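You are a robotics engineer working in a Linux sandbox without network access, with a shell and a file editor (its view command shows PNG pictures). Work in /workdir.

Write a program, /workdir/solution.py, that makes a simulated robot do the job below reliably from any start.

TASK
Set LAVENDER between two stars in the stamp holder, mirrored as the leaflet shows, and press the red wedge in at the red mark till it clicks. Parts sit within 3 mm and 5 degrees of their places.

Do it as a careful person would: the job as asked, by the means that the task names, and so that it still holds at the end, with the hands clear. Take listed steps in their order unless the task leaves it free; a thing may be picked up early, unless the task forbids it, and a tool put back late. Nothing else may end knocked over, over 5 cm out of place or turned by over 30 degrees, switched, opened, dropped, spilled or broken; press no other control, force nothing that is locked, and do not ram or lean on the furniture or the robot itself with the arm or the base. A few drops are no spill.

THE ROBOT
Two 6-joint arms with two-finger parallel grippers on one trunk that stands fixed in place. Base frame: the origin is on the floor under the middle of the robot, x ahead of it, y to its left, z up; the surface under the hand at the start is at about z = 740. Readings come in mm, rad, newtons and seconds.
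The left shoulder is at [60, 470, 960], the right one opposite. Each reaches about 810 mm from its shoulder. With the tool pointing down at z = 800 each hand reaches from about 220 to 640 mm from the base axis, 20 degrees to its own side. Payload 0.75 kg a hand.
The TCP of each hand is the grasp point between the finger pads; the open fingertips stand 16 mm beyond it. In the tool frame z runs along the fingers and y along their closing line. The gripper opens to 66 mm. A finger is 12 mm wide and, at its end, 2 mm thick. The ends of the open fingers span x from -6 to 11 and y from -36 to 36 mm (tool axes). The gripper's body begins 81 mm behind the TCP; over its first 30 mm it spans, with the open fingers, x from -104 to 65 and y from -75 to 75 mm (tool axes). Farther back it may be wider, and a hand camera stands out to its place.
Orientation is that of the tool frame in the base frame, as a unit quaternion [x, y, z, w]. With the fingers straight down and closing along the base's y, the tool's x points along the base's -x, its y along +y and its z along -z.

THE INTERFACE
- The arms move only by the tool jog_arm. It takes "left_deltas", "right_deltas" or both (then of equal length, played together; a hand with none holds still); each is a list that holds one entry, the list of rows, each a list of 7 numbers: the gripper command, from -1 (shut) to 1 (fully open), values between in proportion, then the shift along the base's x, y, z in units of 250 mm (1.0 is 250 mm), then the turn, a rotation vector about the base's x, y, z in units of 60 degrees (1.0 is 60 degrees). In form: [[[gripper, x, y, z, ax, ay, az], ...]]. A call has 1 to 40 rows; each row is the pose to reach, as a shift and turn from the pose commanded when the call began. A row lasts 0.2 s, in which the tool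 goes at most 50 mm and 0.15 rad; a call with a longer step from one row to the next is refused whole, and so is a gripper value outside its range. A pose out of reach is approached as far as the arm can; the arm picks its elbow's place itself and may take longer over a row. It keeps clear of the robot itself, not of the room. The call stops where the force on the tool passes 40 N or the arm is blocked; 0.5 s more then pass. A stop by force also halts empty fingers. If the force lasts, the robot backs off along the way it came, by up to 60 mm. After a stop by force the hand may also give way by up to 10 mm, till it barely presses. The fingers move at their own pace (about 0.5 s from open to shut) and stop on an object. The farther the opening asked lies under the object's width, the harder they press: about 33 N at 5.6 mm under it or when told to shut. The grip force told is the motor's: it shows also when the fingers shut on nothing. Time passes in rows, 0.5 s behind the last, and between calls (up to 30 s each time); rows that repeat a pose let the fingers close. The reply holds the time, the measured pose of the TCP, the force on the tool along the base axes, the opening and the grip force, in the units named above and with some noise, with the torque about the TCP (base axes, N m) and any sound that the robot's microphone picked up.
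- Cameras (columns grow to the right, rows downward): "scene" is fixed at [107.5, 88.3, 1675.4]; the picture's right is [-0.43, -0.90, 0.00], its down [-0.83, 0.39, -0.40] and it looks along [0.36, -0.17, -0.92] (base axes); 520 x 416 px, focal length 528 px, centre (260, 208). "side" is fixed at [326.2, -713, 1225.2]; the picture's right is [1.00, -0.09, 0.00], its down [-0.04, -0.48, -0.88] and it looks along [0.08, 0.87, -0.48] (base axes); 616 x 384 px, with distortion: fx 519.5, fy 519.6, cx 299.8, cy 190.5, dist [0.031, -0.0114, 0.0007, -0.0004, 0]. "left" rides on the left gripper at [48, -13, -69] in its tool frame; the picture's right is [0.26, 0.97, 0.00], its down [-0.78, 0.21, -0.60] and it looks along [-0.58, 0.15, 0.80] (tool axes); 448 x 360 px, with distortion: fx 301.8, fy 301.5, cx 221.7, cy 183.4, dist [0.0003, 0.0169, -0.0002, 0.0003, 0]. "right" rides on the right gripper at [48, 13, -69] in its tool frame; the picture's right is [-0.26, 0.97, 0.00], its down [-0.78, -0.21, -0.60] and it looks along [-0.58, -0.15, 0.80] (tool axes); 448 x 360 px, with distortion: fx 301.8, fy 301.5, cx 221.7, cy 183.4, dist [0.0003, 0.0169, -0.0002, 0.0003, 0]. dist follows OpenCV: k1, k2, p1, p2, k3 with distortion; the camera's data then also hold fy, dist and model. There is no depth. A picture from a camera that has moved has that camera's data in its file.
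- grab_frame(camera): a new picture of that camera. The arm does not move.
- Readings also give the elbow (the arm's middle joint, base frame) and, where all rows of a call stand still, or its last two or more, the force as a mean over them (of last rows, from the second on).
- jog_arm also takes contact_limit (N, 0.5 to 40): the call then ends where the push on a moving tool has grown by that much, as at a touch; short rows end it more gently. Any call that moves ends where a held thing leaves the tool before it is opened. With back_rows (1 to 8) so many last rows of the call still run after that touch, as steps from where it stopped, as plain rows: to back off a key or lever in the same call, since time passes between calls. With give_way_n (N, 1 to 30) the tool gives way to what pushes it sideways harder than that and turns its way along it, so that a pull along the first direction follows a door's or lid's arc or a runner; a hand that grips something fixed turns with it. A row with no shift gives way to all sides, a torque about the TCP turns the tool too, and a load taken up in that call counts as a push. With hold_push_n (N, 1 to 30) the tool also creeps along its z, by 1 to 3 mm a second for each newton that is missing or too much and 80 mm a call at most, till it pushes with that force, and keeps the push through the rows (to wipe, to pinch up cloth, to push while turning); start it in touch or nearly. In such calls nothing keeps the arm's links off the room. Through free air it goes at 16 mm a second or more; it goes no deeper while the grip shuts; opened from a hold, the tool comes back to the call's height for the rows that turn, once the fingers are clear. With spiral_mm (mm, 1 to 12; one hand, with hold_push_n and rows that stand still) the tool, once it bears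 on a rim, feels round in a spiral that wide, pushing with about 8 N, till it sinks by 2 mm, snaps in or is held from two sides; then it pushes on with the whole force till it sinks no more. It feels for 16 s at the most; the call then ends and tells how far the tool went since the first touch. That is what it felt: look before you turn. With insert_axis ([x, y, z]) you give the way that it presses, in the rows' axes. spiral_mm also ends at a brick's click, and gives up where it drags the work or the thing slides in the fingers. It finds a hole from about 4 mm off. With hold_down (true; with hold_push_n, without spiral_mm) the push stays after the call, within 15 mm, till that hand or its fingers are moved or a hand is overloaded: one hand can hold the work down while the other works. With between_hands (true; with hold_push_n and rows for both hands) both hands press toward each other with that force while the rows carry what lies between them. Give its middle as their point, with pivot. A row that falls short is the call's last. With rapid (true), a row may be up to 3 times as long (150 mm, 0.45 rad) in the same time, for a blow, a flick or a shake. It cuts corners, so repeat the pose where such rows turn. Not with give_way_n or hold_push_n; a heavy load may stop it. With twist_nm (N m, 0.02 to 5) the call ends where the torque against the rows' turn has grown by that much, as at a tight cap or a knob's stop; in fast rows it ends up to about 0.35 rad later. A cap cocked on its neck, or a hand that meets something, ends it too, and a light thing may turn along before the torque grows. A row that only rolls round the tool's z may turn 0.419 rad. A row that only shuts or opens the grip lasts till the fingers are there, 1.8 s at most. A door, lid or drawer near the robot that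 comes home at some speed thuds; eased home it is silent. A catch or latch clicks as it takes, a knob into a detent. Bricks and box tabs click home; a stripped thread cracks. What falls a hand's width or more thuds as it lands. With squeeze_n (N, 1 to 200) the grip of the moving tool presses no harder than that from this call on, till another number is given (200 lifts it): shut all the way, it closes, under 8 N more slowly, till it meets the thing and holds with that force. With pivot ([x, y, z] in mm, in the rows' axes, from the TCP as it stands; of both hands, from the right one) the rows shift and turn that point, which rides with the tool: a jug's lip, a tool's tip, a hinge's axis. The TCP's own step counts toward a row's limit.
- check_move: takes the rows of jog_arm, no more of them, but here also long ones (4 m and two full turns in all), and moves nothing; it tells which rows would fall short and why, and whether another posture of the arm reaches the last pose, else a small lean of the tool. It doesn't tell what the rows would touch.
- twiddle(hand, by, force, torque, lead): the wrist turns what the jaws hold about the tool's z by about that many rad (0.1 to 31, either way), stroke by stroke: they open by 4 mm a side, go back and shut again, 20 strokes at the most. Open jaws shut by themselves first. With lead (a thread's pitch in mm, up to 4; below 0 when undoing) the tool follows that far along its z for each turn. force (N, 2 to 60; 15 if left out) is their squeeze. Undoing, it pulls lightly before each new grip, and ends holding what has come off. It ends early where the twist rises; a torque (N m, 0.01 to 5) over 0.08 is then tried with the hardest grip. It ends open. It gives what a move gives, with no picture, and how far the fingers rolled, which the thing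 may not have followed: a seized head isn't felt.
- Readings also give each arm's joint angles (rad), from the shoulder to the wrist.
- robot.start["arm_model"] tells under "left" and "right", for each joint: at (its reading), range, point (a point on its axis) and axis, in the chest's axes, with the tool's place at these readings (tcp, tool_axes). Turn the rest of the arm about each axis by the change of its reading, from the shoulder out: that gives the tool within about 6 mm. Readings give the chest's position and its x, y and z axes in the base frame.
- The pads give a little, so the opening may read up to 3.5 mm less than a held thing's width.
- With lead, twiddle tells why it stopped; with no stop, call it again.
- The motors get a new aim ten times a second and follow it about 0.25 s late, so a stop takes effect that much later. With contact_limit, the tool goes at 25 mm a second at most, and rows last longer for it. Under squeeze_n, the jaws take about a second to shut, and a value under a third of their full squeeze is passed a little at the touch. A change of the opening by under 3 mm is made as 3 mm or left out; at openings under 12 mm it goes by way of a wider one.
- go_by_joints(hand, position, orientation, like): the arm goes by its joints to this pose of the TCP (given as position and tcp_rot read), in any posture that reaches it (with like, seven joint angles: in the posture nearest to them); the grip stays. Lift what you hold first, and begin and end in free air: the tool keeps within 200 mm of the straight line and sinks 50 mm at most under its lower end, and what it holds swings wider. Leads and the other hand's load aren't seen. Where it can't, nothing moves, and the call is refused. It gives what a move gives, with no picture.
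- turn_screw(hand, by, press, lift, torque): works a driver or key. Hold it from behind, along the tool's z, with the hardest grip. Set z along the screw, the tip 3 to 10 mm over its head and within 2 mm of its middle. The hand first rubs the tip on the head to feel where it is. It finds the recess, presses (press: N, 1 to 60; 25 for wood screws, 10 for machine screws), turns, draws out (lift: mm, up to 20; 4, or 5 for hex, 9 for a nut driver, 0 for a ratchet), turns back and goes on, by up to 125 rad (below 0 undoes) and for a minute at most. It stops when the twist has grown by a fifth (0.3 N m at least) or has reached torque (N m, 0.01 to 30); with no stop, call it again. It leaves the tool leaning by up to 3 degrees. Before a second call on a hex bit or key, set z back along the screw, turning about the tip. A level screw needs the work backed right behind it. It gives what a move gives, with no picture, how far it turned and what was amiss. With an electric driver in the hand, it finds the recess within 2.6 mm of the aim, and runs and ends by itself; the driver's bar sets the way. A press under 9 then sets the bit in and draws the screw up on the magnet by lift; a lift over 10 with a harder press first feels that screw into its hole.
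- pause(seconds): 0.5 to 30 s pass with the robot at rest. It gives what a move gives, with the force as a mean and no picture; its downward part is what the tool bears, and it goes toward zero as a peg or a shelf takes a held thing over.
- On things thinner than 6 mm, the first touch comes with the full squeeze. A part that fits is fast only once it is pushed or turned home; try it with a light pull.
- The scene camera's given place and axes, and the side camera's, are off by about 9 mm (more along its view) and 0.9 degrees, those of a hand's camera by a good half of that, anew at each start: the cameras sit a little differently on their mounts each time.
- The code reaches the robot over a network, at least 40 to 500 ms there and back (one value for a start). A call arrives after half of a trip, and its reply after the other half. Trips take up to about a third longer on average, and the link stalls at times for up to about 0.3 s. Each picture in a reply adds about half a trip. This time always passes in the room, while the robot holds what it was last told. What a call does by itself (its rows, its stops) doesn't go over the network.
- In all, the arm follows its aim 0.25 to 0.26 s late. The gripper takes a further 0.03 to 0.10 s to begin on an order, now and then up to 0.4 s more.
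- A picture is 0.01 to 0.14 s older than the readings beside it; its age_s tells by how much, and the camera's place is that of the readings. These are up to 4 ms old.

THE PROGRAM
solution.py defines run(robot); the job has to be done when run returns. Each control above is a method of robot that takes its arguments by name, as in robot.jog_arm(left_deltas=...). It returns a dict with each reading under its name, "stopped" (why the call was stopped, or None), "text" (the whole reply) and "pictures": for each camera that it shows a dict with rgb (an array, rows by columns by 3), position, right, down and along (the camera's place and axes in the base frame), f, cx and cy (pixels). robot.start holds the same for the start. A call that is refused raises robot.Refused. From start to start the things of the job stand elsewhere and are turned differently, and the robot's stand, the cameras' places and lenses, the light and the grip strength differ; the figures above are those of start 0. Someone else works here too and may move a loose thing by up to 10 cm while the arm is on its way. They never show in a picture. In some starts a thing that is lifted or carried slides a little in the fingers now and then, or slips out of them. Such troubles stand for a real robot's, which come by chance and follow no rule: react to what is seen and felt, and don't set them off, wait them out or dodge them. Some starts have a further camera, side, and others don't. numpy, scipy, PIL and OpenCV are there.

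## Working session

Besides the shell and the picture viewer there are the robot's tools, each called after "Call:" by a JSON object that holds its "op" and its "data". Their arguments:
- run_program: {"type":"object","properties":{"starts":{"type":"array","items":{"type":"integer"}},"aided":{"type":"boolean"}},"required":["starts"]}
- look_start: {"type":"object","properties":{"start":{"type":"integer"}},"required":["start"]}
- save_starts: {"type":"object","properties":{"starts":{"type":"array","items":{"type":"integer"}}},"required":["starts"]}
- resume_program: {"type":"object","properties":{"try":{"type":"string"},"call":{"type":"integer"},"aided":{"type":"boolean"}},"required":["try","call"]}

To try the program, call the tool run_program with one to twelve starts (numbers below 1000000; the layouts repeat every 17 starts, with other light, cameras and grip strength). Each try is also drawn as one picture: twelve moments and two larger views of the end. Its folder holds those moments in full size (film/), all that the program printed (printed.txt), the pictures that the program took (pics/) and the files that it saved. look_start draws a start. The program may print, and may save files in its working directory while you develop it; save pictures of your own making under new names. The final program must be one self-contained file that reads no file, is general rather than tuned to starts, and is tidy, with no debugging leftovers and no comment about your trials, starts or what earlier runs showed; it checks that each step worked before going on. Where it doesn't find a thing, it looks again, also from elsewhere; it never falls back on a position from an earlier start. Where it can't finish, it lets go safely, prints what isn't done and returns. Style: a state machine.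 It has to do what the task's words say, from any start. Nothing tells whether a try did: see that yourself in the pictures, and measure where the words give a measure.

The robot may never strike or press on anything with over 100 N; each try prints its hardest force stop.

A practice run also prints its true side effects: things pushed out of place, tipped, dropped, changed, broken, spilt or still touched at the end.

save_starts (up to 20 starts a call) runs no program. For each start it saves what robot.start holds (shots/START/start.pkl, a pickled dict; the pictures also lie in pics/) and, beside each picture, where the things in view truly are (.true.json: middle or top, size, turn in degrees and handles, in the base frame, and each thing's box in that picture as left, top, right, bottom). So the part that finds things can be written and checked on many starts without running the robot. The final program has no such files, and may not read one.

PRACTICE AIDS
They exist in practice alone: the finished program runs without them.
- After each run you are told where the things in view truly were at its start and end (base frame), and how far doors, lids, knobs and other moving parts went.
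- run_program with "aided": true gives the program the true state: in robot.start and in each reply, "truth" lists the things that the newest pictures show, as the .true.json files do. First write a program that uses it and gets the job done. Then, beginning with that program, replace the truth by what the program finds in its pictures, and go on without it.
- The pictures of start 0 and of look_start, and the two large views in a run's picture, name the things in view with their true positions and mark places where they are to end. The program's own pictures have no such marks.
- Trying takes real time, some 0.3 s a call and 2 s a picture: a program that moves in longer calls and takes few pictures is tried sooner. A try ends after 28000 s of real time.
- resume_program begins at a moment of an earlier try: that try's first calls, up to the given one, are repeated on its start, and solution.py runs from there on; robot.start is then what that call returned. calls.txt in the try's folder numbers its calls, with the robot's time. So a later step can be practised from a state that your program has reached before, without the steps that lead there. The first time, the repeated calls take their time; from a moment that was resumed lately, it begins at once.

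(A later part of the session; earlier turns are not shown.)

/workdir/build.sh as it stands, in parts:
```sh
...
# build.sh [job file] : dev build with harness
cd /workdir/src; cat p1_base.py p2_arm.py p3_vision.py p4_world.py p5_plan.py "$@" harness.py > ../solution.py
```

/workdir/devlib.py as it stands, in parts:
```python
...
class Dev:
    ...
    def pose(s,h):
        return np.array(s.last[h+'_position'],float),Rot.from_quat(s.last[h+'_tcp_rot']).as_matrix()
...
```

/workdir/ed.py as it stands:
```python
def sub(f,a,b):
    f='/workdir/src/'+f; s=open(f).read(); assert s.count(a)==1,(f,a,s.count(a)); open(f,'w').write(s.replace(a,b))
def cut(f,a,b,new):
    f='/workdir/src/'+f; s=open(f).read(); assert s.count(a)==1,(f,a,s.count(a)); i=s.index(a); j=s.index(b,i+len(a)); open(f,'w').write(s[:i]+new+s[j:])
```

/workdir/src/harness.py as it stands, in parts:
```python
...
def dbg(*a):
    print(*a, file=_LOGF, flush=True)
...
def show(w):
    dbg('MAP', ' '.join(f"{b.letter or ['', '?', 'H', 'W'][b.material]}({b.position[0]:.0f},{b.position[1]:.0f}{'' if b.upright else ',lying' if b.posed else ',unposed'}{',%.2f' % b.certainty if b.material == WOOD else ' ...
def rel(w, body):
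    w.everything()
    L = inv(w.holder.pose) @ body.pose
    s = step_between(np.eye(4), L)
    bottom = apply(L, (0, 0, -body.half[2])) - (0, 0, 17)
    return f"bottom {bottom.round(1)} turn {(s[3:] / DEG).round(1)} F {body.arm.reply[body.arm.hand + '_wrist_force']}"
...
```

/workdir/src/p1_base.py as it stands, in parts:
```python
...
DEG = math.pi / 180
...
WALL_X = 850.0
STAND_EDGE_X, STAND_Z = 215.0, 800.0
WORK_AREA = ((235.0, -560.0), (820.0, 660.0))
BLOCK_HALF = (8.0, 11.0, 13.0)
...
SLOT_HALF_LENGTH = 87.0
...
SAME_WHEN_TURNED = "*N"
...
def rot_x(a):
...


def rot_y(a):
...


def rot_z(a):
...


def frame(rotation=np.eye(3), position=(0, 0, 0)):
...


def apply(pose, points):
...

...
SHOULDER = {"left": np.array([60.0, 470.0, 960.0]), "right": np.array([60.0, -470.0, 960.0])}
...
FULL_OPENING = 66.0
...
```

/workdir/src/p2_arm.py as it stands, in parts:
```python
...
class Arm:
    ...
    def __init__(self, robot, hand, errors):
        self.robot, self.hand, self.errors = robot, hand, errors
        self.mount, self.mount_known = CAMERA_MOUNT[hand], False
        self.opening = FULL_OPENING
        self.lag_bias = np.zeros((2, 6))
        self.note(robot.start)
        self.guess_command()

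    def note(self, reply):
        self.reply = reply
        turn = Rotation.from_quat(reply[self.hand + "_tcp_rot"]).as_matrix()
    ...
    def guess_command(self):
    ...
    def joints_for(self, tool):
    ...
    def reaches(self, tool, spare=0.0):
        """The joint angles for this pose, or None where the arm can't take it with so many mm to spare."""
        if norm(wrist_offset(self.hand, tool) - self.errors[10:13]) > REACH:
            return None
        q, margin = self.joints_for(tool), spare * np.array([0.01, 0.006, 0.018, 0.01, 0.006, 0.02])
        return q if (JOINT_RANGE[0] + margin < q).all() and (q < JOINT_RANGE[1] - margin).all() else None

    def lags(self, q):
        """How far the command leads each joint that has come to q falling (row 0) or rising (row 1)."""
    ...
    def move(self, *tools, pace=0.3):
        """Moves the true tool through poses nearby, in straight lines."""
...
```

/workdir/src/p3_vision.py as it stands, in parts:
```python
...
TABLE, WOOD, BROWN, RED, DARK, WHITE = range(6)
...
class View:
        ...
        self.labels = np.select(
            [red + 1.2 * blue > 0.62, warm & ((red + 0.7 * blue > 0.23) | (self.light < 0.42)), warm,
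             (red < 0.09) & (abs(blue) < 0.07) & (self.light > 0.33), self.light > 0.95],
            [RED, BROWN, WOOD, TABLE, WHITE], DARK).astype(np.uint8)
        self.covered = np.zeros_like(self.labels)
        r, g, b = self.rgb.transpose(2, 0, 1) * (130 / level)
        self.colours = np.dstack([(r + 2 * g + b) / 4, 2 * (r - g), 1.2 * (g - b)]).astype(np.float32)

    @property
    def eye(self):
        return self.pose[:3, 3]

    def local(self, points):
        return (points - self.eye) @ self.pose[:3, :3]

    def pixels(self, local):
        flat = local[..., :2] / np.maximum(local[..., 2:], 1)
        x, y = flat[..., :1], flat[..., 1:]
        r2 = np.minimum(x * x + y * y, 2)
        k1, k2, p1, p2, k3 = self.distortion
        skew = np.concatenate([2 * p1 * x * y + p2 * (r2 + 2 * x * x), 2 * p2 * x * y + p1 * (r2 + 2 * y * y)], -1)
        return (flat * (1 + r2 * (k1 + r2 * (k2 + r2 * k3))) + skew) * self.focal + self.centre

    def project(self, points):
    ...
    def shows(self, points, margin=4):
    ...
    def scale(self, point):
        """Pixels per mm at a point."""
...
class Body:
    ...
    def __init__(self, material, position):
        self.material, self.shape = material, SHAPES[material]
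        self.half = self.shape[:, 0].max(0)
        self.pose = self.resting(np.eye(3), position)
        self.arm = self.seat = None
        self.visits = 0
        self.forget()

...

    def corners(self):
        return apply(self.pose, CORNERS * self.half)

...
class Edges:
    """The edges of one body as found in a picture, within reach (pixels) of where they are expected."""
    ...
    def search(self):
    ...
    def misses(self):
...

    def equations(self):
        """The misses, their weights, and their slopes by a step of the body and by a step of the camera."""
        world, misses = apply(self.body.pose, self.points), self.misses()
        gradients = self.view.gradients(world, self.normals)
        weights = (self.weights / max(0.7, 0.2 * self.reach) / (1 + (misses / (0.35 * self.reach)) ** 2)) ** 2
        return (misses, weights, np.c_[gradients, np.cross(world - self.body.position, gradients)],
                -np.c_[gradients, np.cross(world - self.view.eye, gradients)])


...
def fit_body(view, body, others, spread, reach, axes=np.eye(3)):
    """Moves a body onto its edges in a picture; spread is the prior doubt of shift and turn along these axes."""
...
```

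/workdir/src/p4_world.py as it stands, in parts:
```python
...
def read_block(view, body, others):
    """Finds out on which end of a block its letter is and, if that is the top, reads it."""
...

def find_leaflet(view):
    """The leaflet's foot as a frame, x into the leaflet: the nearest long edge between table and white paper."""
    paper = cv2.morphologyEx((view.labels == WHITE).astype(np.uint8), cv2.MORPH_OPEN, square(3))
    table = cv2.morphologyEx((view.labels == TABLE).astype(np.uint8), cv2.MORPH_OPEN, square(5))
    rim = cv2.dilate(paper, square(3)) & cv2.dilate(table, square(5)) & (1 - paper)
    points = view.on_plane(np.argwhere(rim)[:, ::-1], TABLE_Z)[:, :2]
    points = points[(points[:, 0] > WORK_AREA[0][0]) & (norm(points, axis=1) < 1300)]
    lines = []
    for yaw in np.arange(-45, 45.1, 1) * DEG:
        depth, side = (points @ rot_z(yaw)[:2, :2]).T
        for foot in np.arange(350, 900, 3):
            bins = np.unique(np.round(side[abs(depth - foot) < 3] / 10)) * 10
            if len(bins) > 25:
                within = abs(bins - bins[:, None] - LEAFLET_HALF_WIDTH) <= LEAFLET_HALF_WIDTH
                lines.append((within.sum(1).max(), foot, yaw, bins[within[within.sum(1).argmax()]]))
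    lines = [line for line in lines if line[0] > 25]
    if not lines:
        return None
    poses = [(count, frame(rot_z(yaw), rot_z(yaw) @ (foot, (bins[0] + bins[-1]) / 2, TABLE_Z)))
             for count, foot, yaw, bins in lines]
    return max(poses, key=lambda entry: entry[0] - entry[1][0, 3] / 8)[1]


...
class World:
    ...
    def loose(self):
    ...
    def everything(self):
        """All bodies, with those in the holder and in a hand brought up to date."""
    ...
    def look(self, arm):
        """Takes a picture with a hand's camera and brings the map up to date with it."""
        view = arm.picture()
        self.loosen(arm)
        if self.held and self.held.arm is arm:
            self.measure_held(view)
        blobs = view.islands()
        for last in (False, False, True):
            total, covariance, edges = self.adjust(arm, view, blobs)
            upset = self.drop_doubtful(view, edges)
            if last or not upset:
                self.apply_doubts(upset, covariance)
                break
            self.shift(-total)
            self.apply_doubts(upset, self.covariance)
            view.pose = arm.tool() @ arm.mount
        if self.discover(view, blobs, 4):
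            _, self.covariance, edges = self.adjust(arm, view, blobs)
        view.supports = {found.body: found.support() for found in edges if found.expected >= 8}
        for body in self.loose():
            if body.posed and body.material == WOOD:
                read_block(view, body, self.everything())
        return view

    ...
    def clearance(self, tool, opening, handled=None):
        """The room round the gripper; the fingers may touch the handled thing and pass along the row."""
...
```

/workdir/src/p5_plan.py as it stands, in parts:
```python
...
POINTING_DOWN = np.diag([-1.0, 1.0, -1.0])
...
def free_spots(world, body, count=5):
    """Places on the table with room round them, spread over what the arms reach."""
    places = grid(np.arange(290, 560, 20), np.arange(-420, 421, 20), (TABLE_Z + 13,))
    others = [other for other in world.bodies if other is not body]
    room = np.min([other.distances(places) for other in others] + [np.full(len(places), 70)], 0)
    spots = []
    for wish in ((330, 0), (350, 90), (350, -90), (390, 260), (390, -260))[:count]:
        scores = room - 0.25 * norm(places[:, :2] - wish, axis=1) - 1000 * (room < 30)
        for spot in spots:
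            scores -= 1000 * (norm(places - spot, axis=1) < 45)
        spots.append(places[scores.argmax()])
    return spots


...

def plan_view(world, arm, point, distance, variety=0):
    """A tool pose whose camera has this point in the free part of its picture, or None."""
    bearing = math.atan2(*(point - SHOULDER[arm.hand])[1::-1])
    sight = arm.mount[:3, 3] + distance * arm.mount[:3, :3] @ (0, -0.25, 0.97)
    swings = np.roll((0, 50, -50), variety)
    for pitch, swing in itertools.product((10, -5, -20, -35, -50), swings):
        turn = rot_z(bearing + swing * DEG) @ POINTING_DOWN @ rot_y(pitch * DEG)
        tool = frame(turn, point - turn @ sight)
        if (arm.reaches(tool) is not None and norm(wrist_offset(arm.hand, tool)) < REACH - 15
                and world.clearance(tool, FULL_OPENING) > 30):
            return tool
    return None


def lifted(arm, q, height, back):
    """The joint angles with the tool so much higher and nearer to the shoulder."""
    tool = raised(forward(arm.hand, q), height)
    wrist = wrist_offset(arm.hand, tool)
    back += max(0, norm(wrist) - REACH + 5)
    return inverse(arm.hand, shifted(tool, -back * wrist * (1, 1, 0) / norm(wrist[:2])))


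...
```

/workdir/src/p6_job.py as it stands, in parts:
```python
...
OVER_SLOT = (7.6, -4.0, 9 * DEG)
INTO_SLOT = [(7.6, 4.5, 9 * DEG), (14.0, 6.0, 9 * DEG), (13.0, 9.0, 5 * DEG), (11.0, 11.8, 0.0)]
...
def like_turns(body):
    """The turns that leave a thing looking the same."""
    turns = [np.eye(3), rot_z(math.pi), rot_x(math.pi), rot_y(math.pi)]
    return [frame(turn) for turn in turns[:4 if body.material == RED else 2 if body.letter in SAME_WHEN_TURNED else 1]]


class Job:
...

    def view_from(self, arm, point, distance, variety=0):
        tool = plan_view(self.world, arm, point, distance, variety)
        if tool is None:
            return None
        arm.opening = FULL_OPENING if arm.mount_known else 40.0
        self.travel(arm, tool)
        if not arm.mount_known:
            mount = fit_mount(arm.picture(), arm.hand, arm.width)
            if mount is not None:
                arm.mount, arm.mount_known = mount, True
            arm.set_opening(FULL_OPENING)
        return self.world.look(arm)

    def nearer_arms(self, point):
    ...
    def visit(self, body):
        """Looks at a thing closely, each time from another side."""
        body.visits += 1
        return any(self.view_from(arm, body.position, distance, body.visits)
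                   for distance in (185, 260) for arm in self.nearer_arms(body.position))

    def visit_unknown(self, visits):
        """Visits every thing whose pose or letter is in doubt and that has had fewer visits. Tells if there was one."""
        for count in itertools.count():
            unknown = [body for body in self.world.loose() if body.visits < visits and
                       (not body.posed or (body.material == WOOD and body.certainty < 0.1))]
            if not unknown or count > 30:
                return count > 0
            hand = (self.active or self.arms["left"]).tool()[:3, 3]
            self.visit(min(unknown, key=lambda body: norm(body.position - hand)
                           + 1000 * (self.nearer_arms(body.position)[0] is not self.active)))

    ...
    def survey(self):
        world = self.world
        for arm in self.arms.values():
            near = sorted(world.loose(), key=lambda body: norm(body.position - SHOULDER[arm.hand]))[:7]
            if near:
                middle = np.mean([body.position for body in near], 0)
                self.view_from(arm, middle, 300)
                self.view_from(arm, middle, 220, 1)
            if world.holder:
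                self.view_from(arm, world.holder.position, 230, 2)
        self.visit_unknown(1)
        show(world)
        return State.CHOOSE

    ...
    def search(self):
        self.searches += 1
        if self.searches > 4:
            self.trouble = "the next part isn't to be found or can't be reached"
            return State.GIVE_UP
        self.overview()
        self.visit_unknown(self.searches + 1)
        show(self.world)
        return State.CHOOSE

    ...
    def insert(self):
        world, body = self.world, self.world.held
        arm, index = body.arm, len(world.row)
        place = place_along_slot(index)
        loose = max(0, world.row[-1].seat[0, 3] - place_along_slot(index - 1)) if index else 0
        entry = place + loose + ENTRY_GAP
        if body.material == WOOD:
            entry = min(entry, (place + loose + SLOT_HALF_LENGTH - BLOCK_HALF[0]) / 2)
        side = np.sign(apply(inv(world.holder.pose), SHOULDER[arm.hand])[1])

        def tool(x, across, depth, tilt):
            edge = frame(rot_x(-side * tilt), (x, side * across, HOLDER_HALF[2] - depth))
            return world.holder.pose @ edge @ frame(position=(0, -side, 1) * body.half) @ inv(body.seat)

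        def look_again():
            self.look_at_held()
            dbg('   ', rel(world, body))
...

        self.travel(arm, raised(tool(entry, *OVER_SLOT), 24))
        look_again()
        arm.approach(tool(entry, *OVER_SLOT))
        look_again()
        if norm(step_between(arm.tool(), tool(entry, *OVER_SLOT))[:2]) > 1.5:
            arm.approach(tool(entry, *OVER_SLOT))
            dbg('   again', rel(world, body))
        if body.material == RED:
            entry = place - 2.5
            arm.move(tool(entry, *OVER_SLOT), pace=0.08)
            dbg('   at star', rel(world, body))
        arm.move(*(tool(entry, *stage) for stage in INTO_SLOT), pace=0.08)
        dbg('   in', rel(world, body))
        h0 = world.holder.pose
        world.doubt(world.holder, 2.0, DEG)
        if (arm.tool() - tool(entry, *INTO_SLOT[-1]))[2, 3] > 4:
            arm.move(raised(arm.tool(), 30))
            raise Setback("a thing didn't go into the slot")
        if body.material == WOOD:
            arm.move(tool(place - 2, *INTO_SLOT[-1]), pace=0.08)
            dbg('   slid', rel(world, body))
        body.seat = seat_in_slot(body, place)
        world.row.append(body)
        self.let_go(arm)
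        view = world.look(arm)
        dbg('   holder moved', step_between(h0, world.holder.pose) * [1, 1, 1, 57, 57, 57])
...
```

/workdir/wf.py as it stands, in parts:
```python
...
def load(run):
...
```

```bash
cd /workdir; python3 - <<'E'
import pickle,re,numpy as np
exec(open('/workdir/src/p1_base.py').read())
np.set_printoptions(precision=0,suppress=True,linewidth=200)
out=pickle.load(open('runs/014_start0/probe.pkl','rb'))
print(out[8][-1][:700]); print()
print(out[0][-1][:700])
E
```

```text
every row is in reach

left hand would fall short: row 1, 2, 3, 4, 5, 6, 7 (row 1: joint 6 at its end (1 is at the shoulder); short by 373.0 mm and 1.03 rad; no clear posture reaches the last pose from here)
```

View /workdir/start0/pics/000_side.png

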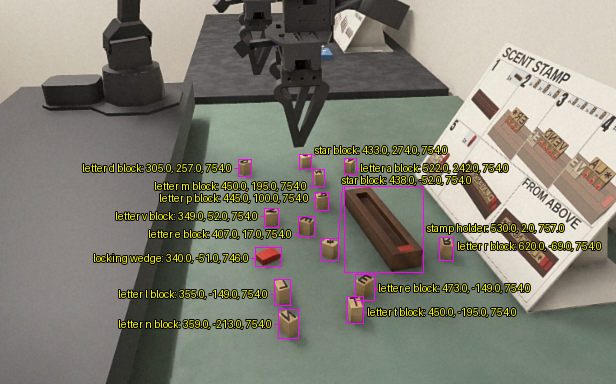

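```bash
cd /workdir; python3 - <<'E'
import pickle,re,numpy as np
exec(open('/workdir/src/p1_base.py').read())
np.set_printoptions(precision=0,suppress=True,linewidth=200)
out=pickle.load(open('runs/014_start0/probe.pkl','rb'))
for hand,y,z,yaw,pitch,poses,t in out:
    if 'body' in t:
        m=re.search(r'row (\d+)',t); k=int(m.group(1)); T=poses[k-1]
        if y in (0,200): print(hand,y,z,yaw,pitch,'x',T[0,3],'row',k,'/',len(poses),'dummy',apply(T,(-104,0,-106)),apply(T,(-119,0,-147)),'cam',apply(T,(67,0,-92)),re.search(r'short by [\d.]+',t).group(0))
    elif y in(0,200) and hand=='left' and z<850: print('   ',hand,y,z,yaw,pitch,'last x',poses[-1][0,3],t[:20] if 'every' in t else t[t.index('('):][:45])
E
```

```text
    left 0 755 180 -22 last x 176.0 (row 1: joint 6 at its end (1 is at the shoul
    left 0 755 180 0 last x 176.0 (row 1: joint 6 at its end (1 is at the shoul
left 0 755 0 22 x 184.0 row 20 / 21 dummy [320.   0. 814.] [349.   0. 847.] cam [156.   0. 865.] short by 3.0
left 0 755 0 0 x 232.0 row 24 / 31 dummy [336.   0. 861.] [351.   0. 902.] cam [165.   0. 847.] short by 8.0
left 0 755 90 0 x 248.0 row 22 / 31 dummy [248. 104. 861.] [248. 119. 902.] cam [248. -67. 847.] short by 5.0
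left 0 755 0 45 x 176.0 row 10 / 10 dummy [324.   0. 756.] [364.   0. 775.] cam [194.   0. 867.] short by 6.0
    left 0 755 135 -22 last x 176.0 (row 1: joint 6 at its end (1 is at the shoul
    left 0 800 180 -22 last x 176.0 (row 1: joint 6 at its end (1 is at the shoul
    left 0 800 180 0 last x 176.0 (row 1: joint 6 at its end (1 is at the shoul
left 0 800 0 22 x 184.0 row 22 / 23 dummy [320.   0. 859.] [349.   0. 892.] cam [156.   0. 910.] short by 9.0
left 0 800 0 0 x 192.0 row 30 / 32 dummy [296.   0. 906.] [311.   0. 947.] cam [125.   0. 892.] short by 5.0
left 0 800 90 0 x 216.0 row 27 / 32 dummy [216. 104. 906.] [216. 119. 947.] cam [216. -67. 892.] short by 6.0
left 0 800 0 45 x 192.0 row 11 / 13 dummy [340.   0. 801.] [380.   0. 820.] cam [210.   0. 912.] short by 5.0
    left 0 800 135 -22 last x 176.0 (row 1: joint 6 at its end (1 is at the shoul
    left 200 755 180 -22 last x 176.0 (row 1: joint 6 at its end (1 is at the shoul
    left 200 755 180 0 last x 176.0 (row 1: joint 6 at its end (1 is at the shoul
left 200 755 0 22 x 176.0 row 39 / 39 dummy [312. 200. 814.] [341. 200. 847.] cam [148. 200. 865.] short by 11.0
left 200 755 0 0 x 232.0 row 32 / 39 dummy [336. 200. 861.] [351. 200. 902.] cam [165. 200. 847.] short by 9.0
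left 200 755 90 0 x 248.0 row 30 / 39 dummy [248. 304. 861.] [248. 319. 902.] cam [248. 133. 847.] short by 6.0
left 200 755 0 45 x 176.0 row 32 / 32 dummy [324. 200. 756.] [364. 200. 775.] cam [194. 200. 867.] short by 5.0
left 200 755 135 -22 x 176.0 row 1 / 1 dummy [136. 240. 892.] [137. 239. 936.] cam [244. 132. 815.] short by 187.0
    left 200 800 180 -22 last x 176.0 (row 1: joint 6 at its end (1 is at the shoul
    left 200 800 180 0 last x 176.0 (row 1: joint 6 at its end (1 is at the shoul
left 200 800 0 22 x 184.0 row 38 / 39 dummy [320. 200. 859.] [349. 200. 892.] cam [156. 200. 910.] short by 10.0
left 200 800 0 0 x 192.0 row 37 / 39 dummy [296. 200. 906.] [311. 200. 947.] cam [125. 200. 892.] short by 6.0
left 200 800 90 0 x 216.0 row 34 / 39 dummy [216. 304. 906.] [216. 319. 947.] cam [216. 133. 892.] short by 6.0
left 200 800 0 45 x 192.0 row 32 / 34 dummy [340. 200. 801.] [380. 200. 820.] cam [210. 200. 912.] short by 5.0
left 200 800 135 -22 x 192.0 row 1 / 3 dummy [152. 240. 937.] [153. 239. 981.] cam [260. 132. 860.] short by 108.0
right 0 755 0 22 x 184.0 row 20 / 21 dummy [320.   0. 814.] [349.   0. 847.] cam [156.   0. 865.] short by 3.0
right 0 755 0 0 x 232.0 row 24 / 31 dummy [336.   0. 861.] [351.   0. 902.] cam [165.   0. 847.] short by 8.0
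right 0 755 90 0 x 248.0 row 22 / 31 dummy [ 248. -104.  861.] [ 248. -119.  902.] cam [248.  67. 847.] short by 5.0
right 0 755 0 45 x 176.0 row 10 / 10 dummy [324.   0. 756.] [364.   0. 775.] cam [194.   0. 867.] short by 6.0
right 0 800 0 22 x 184.0 row 22 / 23 dummy [320.   0. 859.] [349.   0. 892.] cam [156.   0. 910.] short by 9.0
right 0 800 0 0 x 192.0 row 30 / 32 dummy [296.   0. 906.] [311.   0. 947.] cam [125.   0. 892.] short by 5.0
right 0 800 90 0 x 216.0 row 27 / 32 dummy [ 216. -104.  906.] [ 216. -119.  947.] cam [216.  67. 892.] short by 6.0
right 0 800 0 45 x 192.0 row 11 / 13 dummy [340.   0. 801.] [380.   0. 820.] cam [210.   0. 912.] short by 5.0
right 200 755 0 22 x 176.0 row 39 / 39 dummy [ 312. -200.  814.] [ 341. -200.  847.] cam [ 148. -200.  865.] short by 11.0
right 200 755 0 0 x 232.0 row 32 / 39 dummy [ 336. -200.  861.] [ 351. -200.  902.] cam [ 165. -200.  847.] short by 9.0
right 200 755 90 0 x 248.0 row 30 / 39 dummy [ 248. -304.  861.] [ 248. -319.  902.] cam [ 248. -133.  847.] short by 6.0
right 200 755 0 45 x 176.0 row 32 / 32 dummy [ 324. -200.  756.] [ 364. -200.  775.] cam [ 194. -200.  867.] short by 5.0
right 200 755 135 -22 x 176.0 row 1 / 1 dummy [ 136. -240.  892.] [ 137. -239.  936.] cam [ 244. -132.  815.] short by 188.0
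right 200 800 0 22 x 184.0 row 38 / 39 dummy [ 320. -200.  859.] [ 349. -200.  892.] cam [ 156. -200.  910.] short by 10.0
right 200 800 0 0 x 192.0 row 37 / 39 dummy [ 296. -200.  906.] [ 311. -200.  947.] cam [ 125. -200.  892.] short by 6.0
right 200 800 90 0 x 216.0 row 34 / 39 dummy [ 216. -304.  906.] [ 216. -319.  947.] cam [ 216. -133.  892.] short by 6.0
right 200 800 0 45 x 192.0 row 32 / 34 dummy [ 340. -200.  801.] [ 380. -200.  820.] cam [ 210. -200.  912.] short by 5.0
right 200 800 135 -22 x 192.0 row 1 / 3 dummy [ 152. -240.  937.] [ 153. -239.  981.] cam [ 260. -132.  860.] short by 109.0
```

```bash
cd /workdir; python3 - <<'E'
import sys; sys.path.insert(0,'/workdir')
from ed import *
sub('p1_base.py','STAND_EDGE_X, STAND_Z = 215.0, 800.0','STAND_EDGE_X, STAND_Z = 200.0, 858.0')
sub('p3_vision.py','''        self.visits = 0
''','''        self.seen_from = []
''')
sub('p3_vision.py','''    def corners(self):''','''    @property
    def understood(self):
        """Whether it is known how the thing rests and, for an upright block, what its letter is."""
        if self.material == WOOD and not self.upright:
            return self.posed and self.letter_end_seen > 0
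        return self.posed and self.certainty > (0.1 if self.material == WOOD else 0.2)

    def corners(self):''')
sub('p3_vision.py','''    def equations(self):''','''    def agreement(self):
        """Like support, but stricter and for all edges."""
        return ((self.weights > 0) * np.exp(-0.5 * (self.misses() / 0.6) ** 2)).sum() / max(len(self.points), 8)

    def equations(self):''')
sub('p4_world.py','''def find_leaflet(view):''','''def read_wedge(view, body, others):
    """Gathers evidence for which end of the wedge is the thin one."""
    if body.certainty > 0.8 or view.scale(body.position) < 1.0 or view.shows(body.corners()).sum() < 7:
        return
    poses, fits = (body.pose, body.pose @ frame(rot_x(math.pi))), []
    for body.pose in poses:
        fit_body(view, body, others, (1.5, 1.5, 1.0, 0.02, 0.02, 0.06), 5)
        fits.append(Edges(view, body, others, 4).agreement())
    evidence = body.certainty + (fits[0] - fits[1]) * (max(fits) > 0.6)
    body.pose, body.certainty = poses[int(evidence < 0)], abs(evidence)


def find_leaflet(view):''')
sub('p4_world.py','''            if body.posed and body.material == WOOD:
                read_block(view, body, self.everything())
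''','''            if body.posed:
                (read_block if body.material == WOOD else read_wedge)(view, body, self.everything())
''')
cut('p5_plan.py','def plan_view(','def lifted(','''def plan_view(world, arm, point, distance, seen_from, axis=None):
    """A tool pose whose camera shows this point, from above or along an axis, and from a new side; or None."""
    bearing = math.atan2(*(point - SHOULDER[arm.hand])[1::-1])
    sight = arm.mount[:3, :3] @ (0, -0.25, 0.97)
    options = []
    for pitch, swing in itertools.product((20, 10, -5, -20, -35, -50), (0, 45, -45, 90, -90, 135, -135)):
        turn = rot_z(bearing + swing * DEG) @ POINTING_DOWN @ rot_y(pitch * DEG)
        side = -turn @ sight
        worth = min(side[2], 0.96) if axis is None else min(abs(side @ axis), 0.7)
        worth -= abs(swing) / 1500 + sum(0.3 * math.exp(20 * (side @ earlier - 1)) for earlier in seen_from)
        options.append((worth, side, frame(turn, point + distance * side - turn @ arm.mount[:3, 3])))
    for _, side, tool in sorted(options, key=lambda option: -option[0]):
        if side[2] > 0.4 and arm.reaches(tool, 8) is not None and world.clearance(tool, FULL_OPENING) > 25:
            seen_from.append(side)
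            return tool
    return None


''')
sub('p5_plan.py','((330, 0), (350, 90), (350, -90), (390, 260), (390, -260))','((350, 0), (360, 90), (360, -90), (390, 260), (390, -260))')
sub('p5_plan.py','np.arange(290, 560, 20)','np.arange(310, 560, 20)')
sub('p2_arm.py','''        q, margin = self.joints_for(tool), spare * np.array([0.01, 0.006, 0.018, 0.01, 0.006, 0.02])
''','''        q, margin = self.joints_for(tool), spare * np.array([0.01, 0.006, 0.018, 0.01, 0.006, 0.02])
        if spare and any(abs(q - stuck).max() < 0.12 for stuck in self.stuck_at):
            return None
''')
sub('p2_arm.py','''        self.lag_bias = np.zeros((2, 6))
''','''        self.lag_bias = np.zeros((2, 6))
        self.stuck_at = []
''')
sub('p2_arm.py','''                self.guess_command()
                raise''','''                self.guess_command()
                if not self.reply["stopped"]:
                    self.stuck_at.append(commands[-1])
                raise''')
sub('p6_job.py','''    turns = [np.eye(3), rot_z(math.pi), rot_x(math.pi), rot_y(math.pi)]
    return [frame(turn) for turn in turns[:4 if body.material == RED else 2 if body.letter in SAME_WHEN_TURNED else 1]]
''','''    twofold = body.material == RED or body.letter in SAME_WHEN_TURNED
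    return [frame(rot_z(math.pi * half_turns)) for half_turns in range(1 + twofold)]
''')
sub('p6_job.py','''    def view_from(self, arm, point, distance, variety=0):
        tool = plan_view(self.world, arm, point, distance, variety)
''','''    def view_from(self, arm, point, distance, seen_from, axis=None):
        tool = plan_view(self.world, arm, point, distance, seen_from, axis)
''')
cut('p6_job.py','        body.visits += 1','            if not unknown','''        lying = body.posed and abs(body.pose[2, 2]) < 0.5
        axis = body.pose[:3, 2 if body.material == WOOD else 1] if lying else None
        if not any(self.view_from(arm, body.position, distance, body.seen_from, axis)
                   for distance in (175, 250) for arm in self.nearer_arms(body.position)):
            body.seen_from.append(np.zeros(3))

    def visit_unknown(self, visits):
        """Visits every thing whose pose or letter is in doubt and that has had fewer visits. Tells if there was one."""
        for count in itertools.count():
            unknown = [body for body in self.world.loose() if not body.understood and len(body.seen_from) < visits]
''')
sub('p6_job.py','''            if near:
                middle = np.mean([body.position for body in near], 0)
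                self.view_from(arm, middle, 300)
                self.view_from(arm, middle, 220, 1)
            if world.holder:
                self.view_from(arm, world.holder.position, 230, 2)
        self.visit_unknown(1)
''','''            seen_from = []
            for distance in (300, 220) if near else ():
                self.view_from(arm, np.mean([body.position for body in near], 0), distance, seen_from)
            if world.holder:
                self.view_from(arm, world.holder.position, 230, seen_from)
        self.visit_unknown(2)
''')
sub('p6_job.py','self.visit_unknown(self.searches + 1)','self.visit_unknown(self.searches + 2)')
sub('p6_job.py','''        if body.material == WOOD:
            entry = min(entry, (place + loose + SLOT_HALF_LENGTH - BLOCK_HALF[0]) / 2)
''','''        entry = min(entry, (place + loose + SLOT_HALF_LENGTH - body.half[0]) / 2)
''')
sub('p6_job.py','''        if body.material == RED:
            entry = place - 2.5
            arm.move(tool(entry, *OVER_SLOT), pace=0.08)
            dbg('   at star', rel(world, body))
''','')
sub('p6_job.py','''        if (arm.tool() - tool(entry, *INTO_SLOT[-1]))[2, 3] > 4:''','''        if body.material == RED:
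            world.look(arm)
            dbg('   WEDGE AT', len(self.robot.log), rel(world, body))
            for d in (15, 20, 25, 30, 36, 42, 48):
                arm.move(tool(entry, 11, d, 0), pace=0.08)
                dbg('   press', d, rel(world, body), arm.reply['text'].split('\\n')[9:11])
            world.look(arm)
            dbg('   ', rel(world, body))
            arm.move(tool(entry, 11, 12, 0), pace=0.1)
        if (arm.tool() - tool(entry, *INTO_SLOT[-1]))[2, 3] > 4 and body.material == WOOD:''')
s=open('/workdir/src/harness.py').read()
s=s.replace("if b.material == WOOD else ''})","if b.material != BROWN else ''})")
open('/workdir/src/harness.py','w').write(s)
E
./build.sh p6_job.py
```

```text
(no output)
```

Call:
{"op": "run_program", "data": {"starts": [5,0]}}

```text
start 5: the program ran to its end; ended at 869 s after 502 calls; force stops 0; side effects: none; picture: runs/015_start5/film.png
truly, at the start (base frame, mm): stamp holder middle [530.0, 130.0, 757.0], turned -90.0 degrees; star block middle [443.0, 138.0, 754.0], turned -88.0 degrees; letter r block middle [654.0, -145.0, 754.0], turned -167.0 degrees; letter e block middle [529.0, -27.0, 754.0], turned 27.0 degrees; letter d block middle [527.0, 281.0, 754.0], turned -139.0 degrees; letter n block middle [496.0, -129.0, 754.0], turned -146.0 degrees; letter e block middle [440.0, -145.0, 754.0], turned 99.0 degrees; letter v block middle [608.0, 256.0, 754.0], turned 84.0 degrees; letter a block middle [517.0, 357.0, 754.0], turned -48.0 degrees; letter l block middle [538.0, -81.0, 754.0], turned 13.0 degrees; star block middle [456.0, 83.0, 754.0], turned -11.0 degrees; locking wedge middle [453.0, 12.0, 746.0], turned -15.0 degrees; letter p block middle [445.0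, 200.0, 754.0], turned -81.0 degrees; letter t block middle [450.0, -95.0, 754.0], turned 2.0 degrees; letter m block middle [450.0, 295.0, 754.0], turned -173.0 degrees
truly, at the end (base frame, mm): stamp holder middle [525.0, 132.0, 757.0], turned -90.0 degrees; star block middle [526.0, 211.0, 776.0], turned 90.0 degrees; letter r block middle [526.0, 195.0, 776.0], turned -90.0 degrees; letter e block middle [526.0, 131.0, 776.0], turned -90.0 degrees; letter d block middle [526.0, 163.0, 776.0], turned -90.0 degrees; letter n block middle [525.0, 147.0, 776.0], turned -90.0 degrees; letter e block middle [526.0, 179.0, 776.0], turned -90.0 degrees; letter v block middle [526.0, 115.0, 776.0], turned -90.0 degrees; letter a block middle [525.0, 99.0, 776.0], turned -90.0 degrees; letter l block middle [526.0, 83.0, 776.0], turned -90.0 degrees; star block middle [525.0, 59.0, 774.0], turned -90.0 degrees; locking wedge middle [521.0, 39.0, 791.0], turned 87.0 degrees

start 0: the program ran to its end; ended at 1147 s after 573 calls; force stops 0; side effects: type n is still touched; picture: runs/015_start0/film.png
truly, at the start (base frame, mm): stamp holder middle [530.0, 2.0, 757.0], turned -80.0 degrees; star block middle [438.0, -52.0, 754.0], turned 51.0 degrees; letter r block middle [620.0, -69.0, 754.0], turned 168.0 degrees; letter e block middle [473.0, -149.0, 754.0], turned 131.0 degrees; letter d block middle [305.0, 257.0, 754.0], turned 131.0 degrees; letter n block middle [359.0, -213.0, 754.0], turned 34.0 degrees; letter e block middle [407.0, 17.0, 754.0], turned 56.0 degrees; letter v block middle [349.0, 52.0, 754.0], turned -79.0 degrees; letter a block middle [522.0, 242.0, 754.0], turned 146.0 degrees; letter l block middle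 [355.0, -149.0, 754.0], turned 16.0 degrees; star block middle [433.0, 274.0, 754.0], turned 109.0 degrees; locking wedge middle [340.0, -51.0, 746.0], turned 31.0 degrees; letter t block middle [450.0, -195.0, 754.0], turned 2.0 degrees; letter p block middle [445.0, 100.0, 754.0], turned -81.0 degrees; letter m block middle [450.0, 195.0, 754.0], turned -173.0 degrees
truly, at the end (base frame, mm): stamp holder middle [527.0, 3.0, 757.0], turned -79.0 degrees; star block middle [438.0, -52.0, 754.0], turned 51.0 degrees; letter r block middle [515.0, 65.0, 776.0], turned -79.0 degrees; letter e block middle [473.0, -149.0, 754.0], turned 131.0 degrees; letter d block middle [521.0, 33.0, 776.0], turned -79.0 degrees; letter n block middle [528.0, 12.0, 820.0], turned -78.0 degrees; letter e block middle [518.0, 49.0, 776.0], turned -79.0 degrees; letter v block middle [349.0, 52.0, 754.0], turned -79.0 degrees; letter a block middle [522.0, 242.0, 754.0], turned 146.0 degrees; letter l block middle [355.0, -149.0, 754.0], turned 16.0 degrees; star block middle [512.0, 81.0, 776.0], turned 101.0 degrees; locking wedge middle [340.0, -51.0, 746.0], turned 31.0 degrees; letter p block middle [445.0, 100.0, 754.0], turned -81.0 degrees; letter m block middle [450.0, 195.0, 754.0], turned -173.0 degrees; stamp leaflet middle [764.0, 6.0, 873.0], turned -86.0 degrees; letter t block middle [450.0, -195.0, 754.0], turned 2.0 degrees
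Not done: a thing didn't go into the slot
```

```bash
cd /workdir; cut -c1-200 runs/015_start5/dev.txt | tail -78 | grep -v "^STATE C"
```

```text
    bottom [52.3  1.9 30.6] turn [ 8.9 -0.9  0.9] F [1.2, -0.6, 2.0]
  look 405 left corr [0.2 0.5 0.1] [-0.   0.2  0.1] sup H0.9 W1.0 n 6 held 1.00
    bottom [53.1  2.5  6.2] turn [ 8.7  3.2 -0.1] F [-6.4, 6.6, 1.6]
   in bottom [ 55.7  -0.9 -12. ] turn [0.1 0.  0.1] F [0.0, 0.4, 1.8]
   slid bottom [ 50.5  -1.6 -10.2] turn [-0.  -0.3 -0.2] F [11.5, -9.8, -2.6]
  look 412 left corr [-0.  -0.1  0.2] [ 0.  -0.  -0.1] sup H0.9 W1.0 n 6 
   holder moved [-0.55 -0.56  0.    0.    0.   -0.54]
   row A 0.97 at 34.0 0.0
   row L 0.94 at 51.8 0.25
MOVE * [396.  68. 753.] left 22 cost 2.8 to [533.  53. 775.]
STATE PICK 413
  look 415 left corr [0.6 0.7 0.7] [ 0.1 -0.2 -0.3] sup W1.0 *1.0 n 6 
  look 418 left corr [ 0.3 -0.3  0.2] [0.  0.1 0.1] sup W1.0 *1.0 n 6 
   pick miss [ 0.4  -1.9  -0.81]
  look 423 left corr [-0.3 -0.  -0.1] [-0.   0.1 -0. ] sup W1.0 n 5 held 1.00
   seat change [ 0.43 -0.02  0.47  0.08  0.61 -0.12] 20.8
STATE INSERT 424
  look 428 left corr [-0.  -0.8 -0.7] [-0.1 -0.3  0.4] sup H1.0 W0.8 n 5 held 0.98
    bottom [73.1  3.5 28.4] turn [ 9.3 -0.4  0.4] F [0.4, 0.4, 1.3]
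  look 431 left corr [-0.1 -0.4  0.2] [ 0. -0.  0.] sup H1.0 W0.9 n 5 held 1.00
    bottom [75.1  3.7  5.7] turn [ 9.  -0.2  0.2] F [-4.4, 4.4, 1.1]
   again bottom [73.9  3.7  5.4] turn [ 8.9  0.  -0.1] F [5.3, -4.6, -2.5]
   in bottom [ 73.5  -1.1 -11.6] turn [-0.1  0.1 -0.1] F [-8.3, 5.3, 2.1]
   slid bottom [65.9 -0.9 -9. ] turn [ 0.2 -0.2 -0. ] F [9.2, -7.2, -2.6]
  look 439 left corr [ 0.7 -0.4  0.1] [-0.   0.  -0.2] sup H1.0 W0.9 P1.0 n 5 
   holder moved [-0.   -0.37  0.    0.    0.   -0.48]
   row A 0.97 at 33.5 0.0
   row L 0.98 at 49.8 0.25
   row * 0.98 at 66.0 -0.25
MOVE None [462.   2. 746.] left -52 cost 13.3 to [350.   0. 757.]
STATE PICK 440
  look 444 left corr [-0.4  1.  -0.2] [0.  0.1 0.1] sup H1.0 T1.0 W0.7 n 5 
  look 447 left corr [-0.3 -0.1  0.4] [0.1 0.  0. ] sup H1.0 T1.0 W0.8 n 5 
   pick miss [-0.62  1.46 -0.97]
  look 452 left corr [ 0.1 -0.   0.1] [ 0. -0.  0.] sup H1.0 T1.0 n 4 held 1.00
   seat change [-1.28  0.27  1.09  0.61  3.04  0.25] 20.8
STATE SET_DOWN 453
  look 456 left corr [-0.6  0.2 -0.6] [-0.   0.  -0.4] sup T1.0 n 4 held 0.89
   set down miss [ 0.32 -2.42  0.73 -0.61  0.12  0.2 ]
  look 462 left corr [0.  0.  0.4] [0.  0.1 0. ] sup W1.0 n 5 
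MOVE None [350.  -2. 757.] left 22 cost 2.8 to [533.  38. 779.]
STATE PICK 463
  look 466 left corr [-0.4 -0.6 -0.2] [-0.  -0.1  0.1] sup W0.8 n 5 
  look 469 left corr [ 0.1 -0.1  0.8] [ 0.  -0.2 -0. ] sup W0.9 n 5 
   pick miss [-0.81 -0.14 -0.55]
  look 474 left corr [ 0.  0. -0.] [-0.  0.  0.] sup  n 4 held 1.00
   seat change [-0.8   0.01  1.82 -0.21  0.52  0.14] 20.9
STATE INSERT 475
  look 477 left corr [ 0.9  0.3 -1.1] [-0.1  0.   0.1] sup H1.0 n 4 held 0.94
    bottom [77.8  6.3 26.6] turn [ 8.9 -0.8  0.6] F [-0.2, -0.6, 2.1]
  look 480 left corr [ 0.3 -0.   0.1] [ 0.  0. -0.] sup H1.0 n 4 held 0.97
    bottom [82.9  5.7 11. ] turn [10.  -0.3 -0.4] F [-2.7, 1.3, 6.0]
   again bottom [83.3  4.8 10.3] turn [ 9.2 -0.9  0.5] F [1.5, -2.8, 3.6]
   in bottom [88.5 -3.  -3.3] turn [ 0.3 -0.8 -0.5] F [-5.9, 3.1, 7.2]
  look 485 left corr [-0.2  0.   0.1] [-0.  0. -0.] sup H1.0 n 4 held 0.61
   WEDGE AT 486 bottom [89.9 -2.3 -3.6] turn [ 0.5 -0.6  0. ] F [-5.7, 1.9, 5.5]
   press 15 bottom [90.2 -1.8 -3.7] turn [ 0.4 -1.5 -0.1] F [3.3, -2.2, 13.8] ['right_position: [226.7, -669.2, 1046.4]', 'right_tcp_rot: [0.427, 0.904, -0.004, 0.013]']
   press 20 bottom [90.4 -1.5 -3.6] turn [ 0.4 -1.5 -0.6] F [-5.2, 2.1, 14.0] ['right_position: [226.7, -669.2, 1046.4]', 'right_tcp_rot: [0.427, 0.904, -0.004, 0.013]']
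   press 25 bottom [92.   1.3 -3.8] turn [ 0.8 -1.9 -0.6] F [-4.0, 2.0, 18.5] ['right_position: [226.7, -669.2, 1046.4]', 'right_tcp_rot: [0.427, 0.904, -0.004, 0.013]']
   press 30 bottom [92.5  2.3 -3.9] turn [ 1.4 -2.3 -0.2] F [-3.6, 1.7, 18.7] ['right_position: [226.7, -669.2, 1046.4]', 'right_tcp_rot: [0.427, 0.904, -0.004, 0.013]']
   press 36 bottom [94.4  4.9 -4.1] turn [ 1.9 -2.7 -0.4] F [-11.0, 6.5, 20.8] ['right_position: [226.7, -669.2, 1046.4]', 'right_tcp_rot: [0.427, 0.904, -0.004, 0.013]']
   press 42 bottom [95.4  6.5 -4.1] turn [ 2.1 -3.1  0.1] F [-3.1, 1.4, 25.5] ['right_position: [226.7, -669.2, 1046.5]', 'right_tcp_rot: [0.427, 0.904, -0.004, 0.013]']
   press 48 bottom [97.4  9.  -4.3] turn [ 2.5 -3.5 -0.1] F [-4.4, 2.8, 28.0] ['right_position: [226.7, -669.2, 1046.5]', 'right_tcp_rot: [0.427, 0.904, -0.004, 0.013]']
  look 494 left corr [-0.   0.5 -0. ] [ 0.  -0.  -0.1] sup H0.5 n 4 held 0.77
    bottom [95.4  8.5 -3.4] turn [ 2.3 -0.9  0.3] F [-3.7, 2.5, 28.1]
  look 499 left corr [-0.6 -0.4  0.3] [-0.2  0.2 -0.2] sup H1.0 P1.0 n 4 
   holder moved [ 0.42  1.54  0.    0.    0.   -0.32]
   row L 0.98 at 49.2 0.5
   row * 0.24 at 62.5 1.0
STATE PRESS 500
```

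```bash
cd /workdir; n=$(grep -n SETBACK runs/015_start0/dev.txt | head -1 | cut -d: -f1); cut -c1-200 runs/015_start0/dev.txt | sed -n "$((n-18)),$((n+22))p"
```

```text
   set down miss [-0.48 -0.36  0.3  -0.21 -0.27  0.12]
  look 211 right corr [0.2 0.1 0.1] [ 0. -0. -0.] sup L1.0 *1.0 T0.9 N0.9 n 11 
STATE CHOOSE 212
MOVE N [ 390. -100.  753.] left -30 cost 3.8 to [527.   5. 775.]
STATE PICK 212
  look 217 left corr [-0.9  0.4 -0.1] [ 0.3 -0.  -0.1] sup H1.0 L0.9 *1.0 T1.0 E0.8 N0.9 n 11 
  look 220 left corr [-0.5 -0.2  0.1] [-0.  -0.1  0. ] sup H0.9 L0.9 *0.9 T0.9 E0.6 N0.8 n 11 
   pick miss [ 0.14 -0.49  0.75]
  look 225 left corr [ 0.3 -0.   0. ] [ 0. -0. -0.] sup H1.0 L0.8 *1.0 T0.8 n 10 held 0.84
   seat change [-0.69 -0.17 -0.57  0.22  0.41  0.04] 20.8
STATE CARRY 226
STATE INSERT 226
  look 228 left corr [ 1.3  1.1 -0.2] [-0.1  0.2  0.1] sup H1.0 *1.0 E1.0 n 10 held 0.71
    bottom [-11.5   5.2  26.6] turn [8.  2.  0.1] F [-3.0, 2.3, 1.7]
  look 231 left corr [-0.4 -0.3  0.2] [-0.2 -0.1 -0.1] sup H1.0 n 10 held 0.74
    bottom [-6.5  3.2  7.4] turn [9.5 0.1 0.2] F [1.7, -0.5, 2.0]
   again bottom [-7.6  2.   5.9] turn [9.1 0.1 0. ] F [0.2, -1.2, 1.8]
   in bottom [-5.2 -0.3 -6.8] turn [ 0.  -0.8  0.2] F [-7.4, 5.1, 4.0]
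SETBACK a thing didn't go into the slot
STATE RECOVER 236
STATE CARRY 240
STATE INSERT 240
  look 243 left corr [ 0.  -0.1 -0.3] [ 0.1 -0.1 -0.1] sup H1.0 *0.9 E1.0 n 10 held 0.76
    bottom [-5.9  1.3 30.1] turn [ 8.9  0.6 -0.2] F [1.6, -1.5, 1.9]
  look 246 left corr [-0.1 -0.1  0.2] [ 0.  0. -0.] sup H1.0 n 10 held 0.72
    bottom [-7.4  2.9  6.7] turn [9.1 0.2 0.1] F [-0.3, -0.8, 2.7]
   in bottom [-5.3 -0.  -6.3] turn [ 0.1 -0.6  0.2] F [-7.1, 4.1, 3.0]
SETBACK a thing didn't go into the slot
STATE RECOVER 250
STATE CARRY 254
STATE INSERT 254
  look 257 left corr [ 0.  -0.1 -0.3] [ 0.1 -0.  -0. ] sup H1.0 *0.9 E1.0 n 10 held 0.78
    bottom [-4.6 -0.7 29.4] turn [ 8.6  0.3 -0.3] F [-1.8, 0.6, 1.6]
  look 260 left corr [-0.1 -0.1  0.2] [-0. -0.  0.] sup H1.0 n 10 held 0.83
    bottom [-7.8  3.1  5.3] turn [8.7 1.6 0.3] F [1.2, -1.1, 1.2]
   in bottom [-6.1  0.2 -6.8] turn [-0.2 -0.7  0.5] F [-7.0, 4.4, 3.0]
SETBACK a thing didn't go into the slot
STATE RECOVER 264
STATE CARRY 268
STATE INSERT 268
  look 271 left corr [ 0.  -0.  -0.2] [-0.  0.  0.] sup H1.0 *0.9 T1.0 E1.0 n 10 held 0.82
```

```bash
cd /workdir; python3 replay.py 015_start5 439 477 480 485 494 499 old >/dev/null; cp v/a.png v/b.png; python3 replay.py 015_start0 225 228 231 246 old
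```

```text
diverged at 210 jog_arm pause
```

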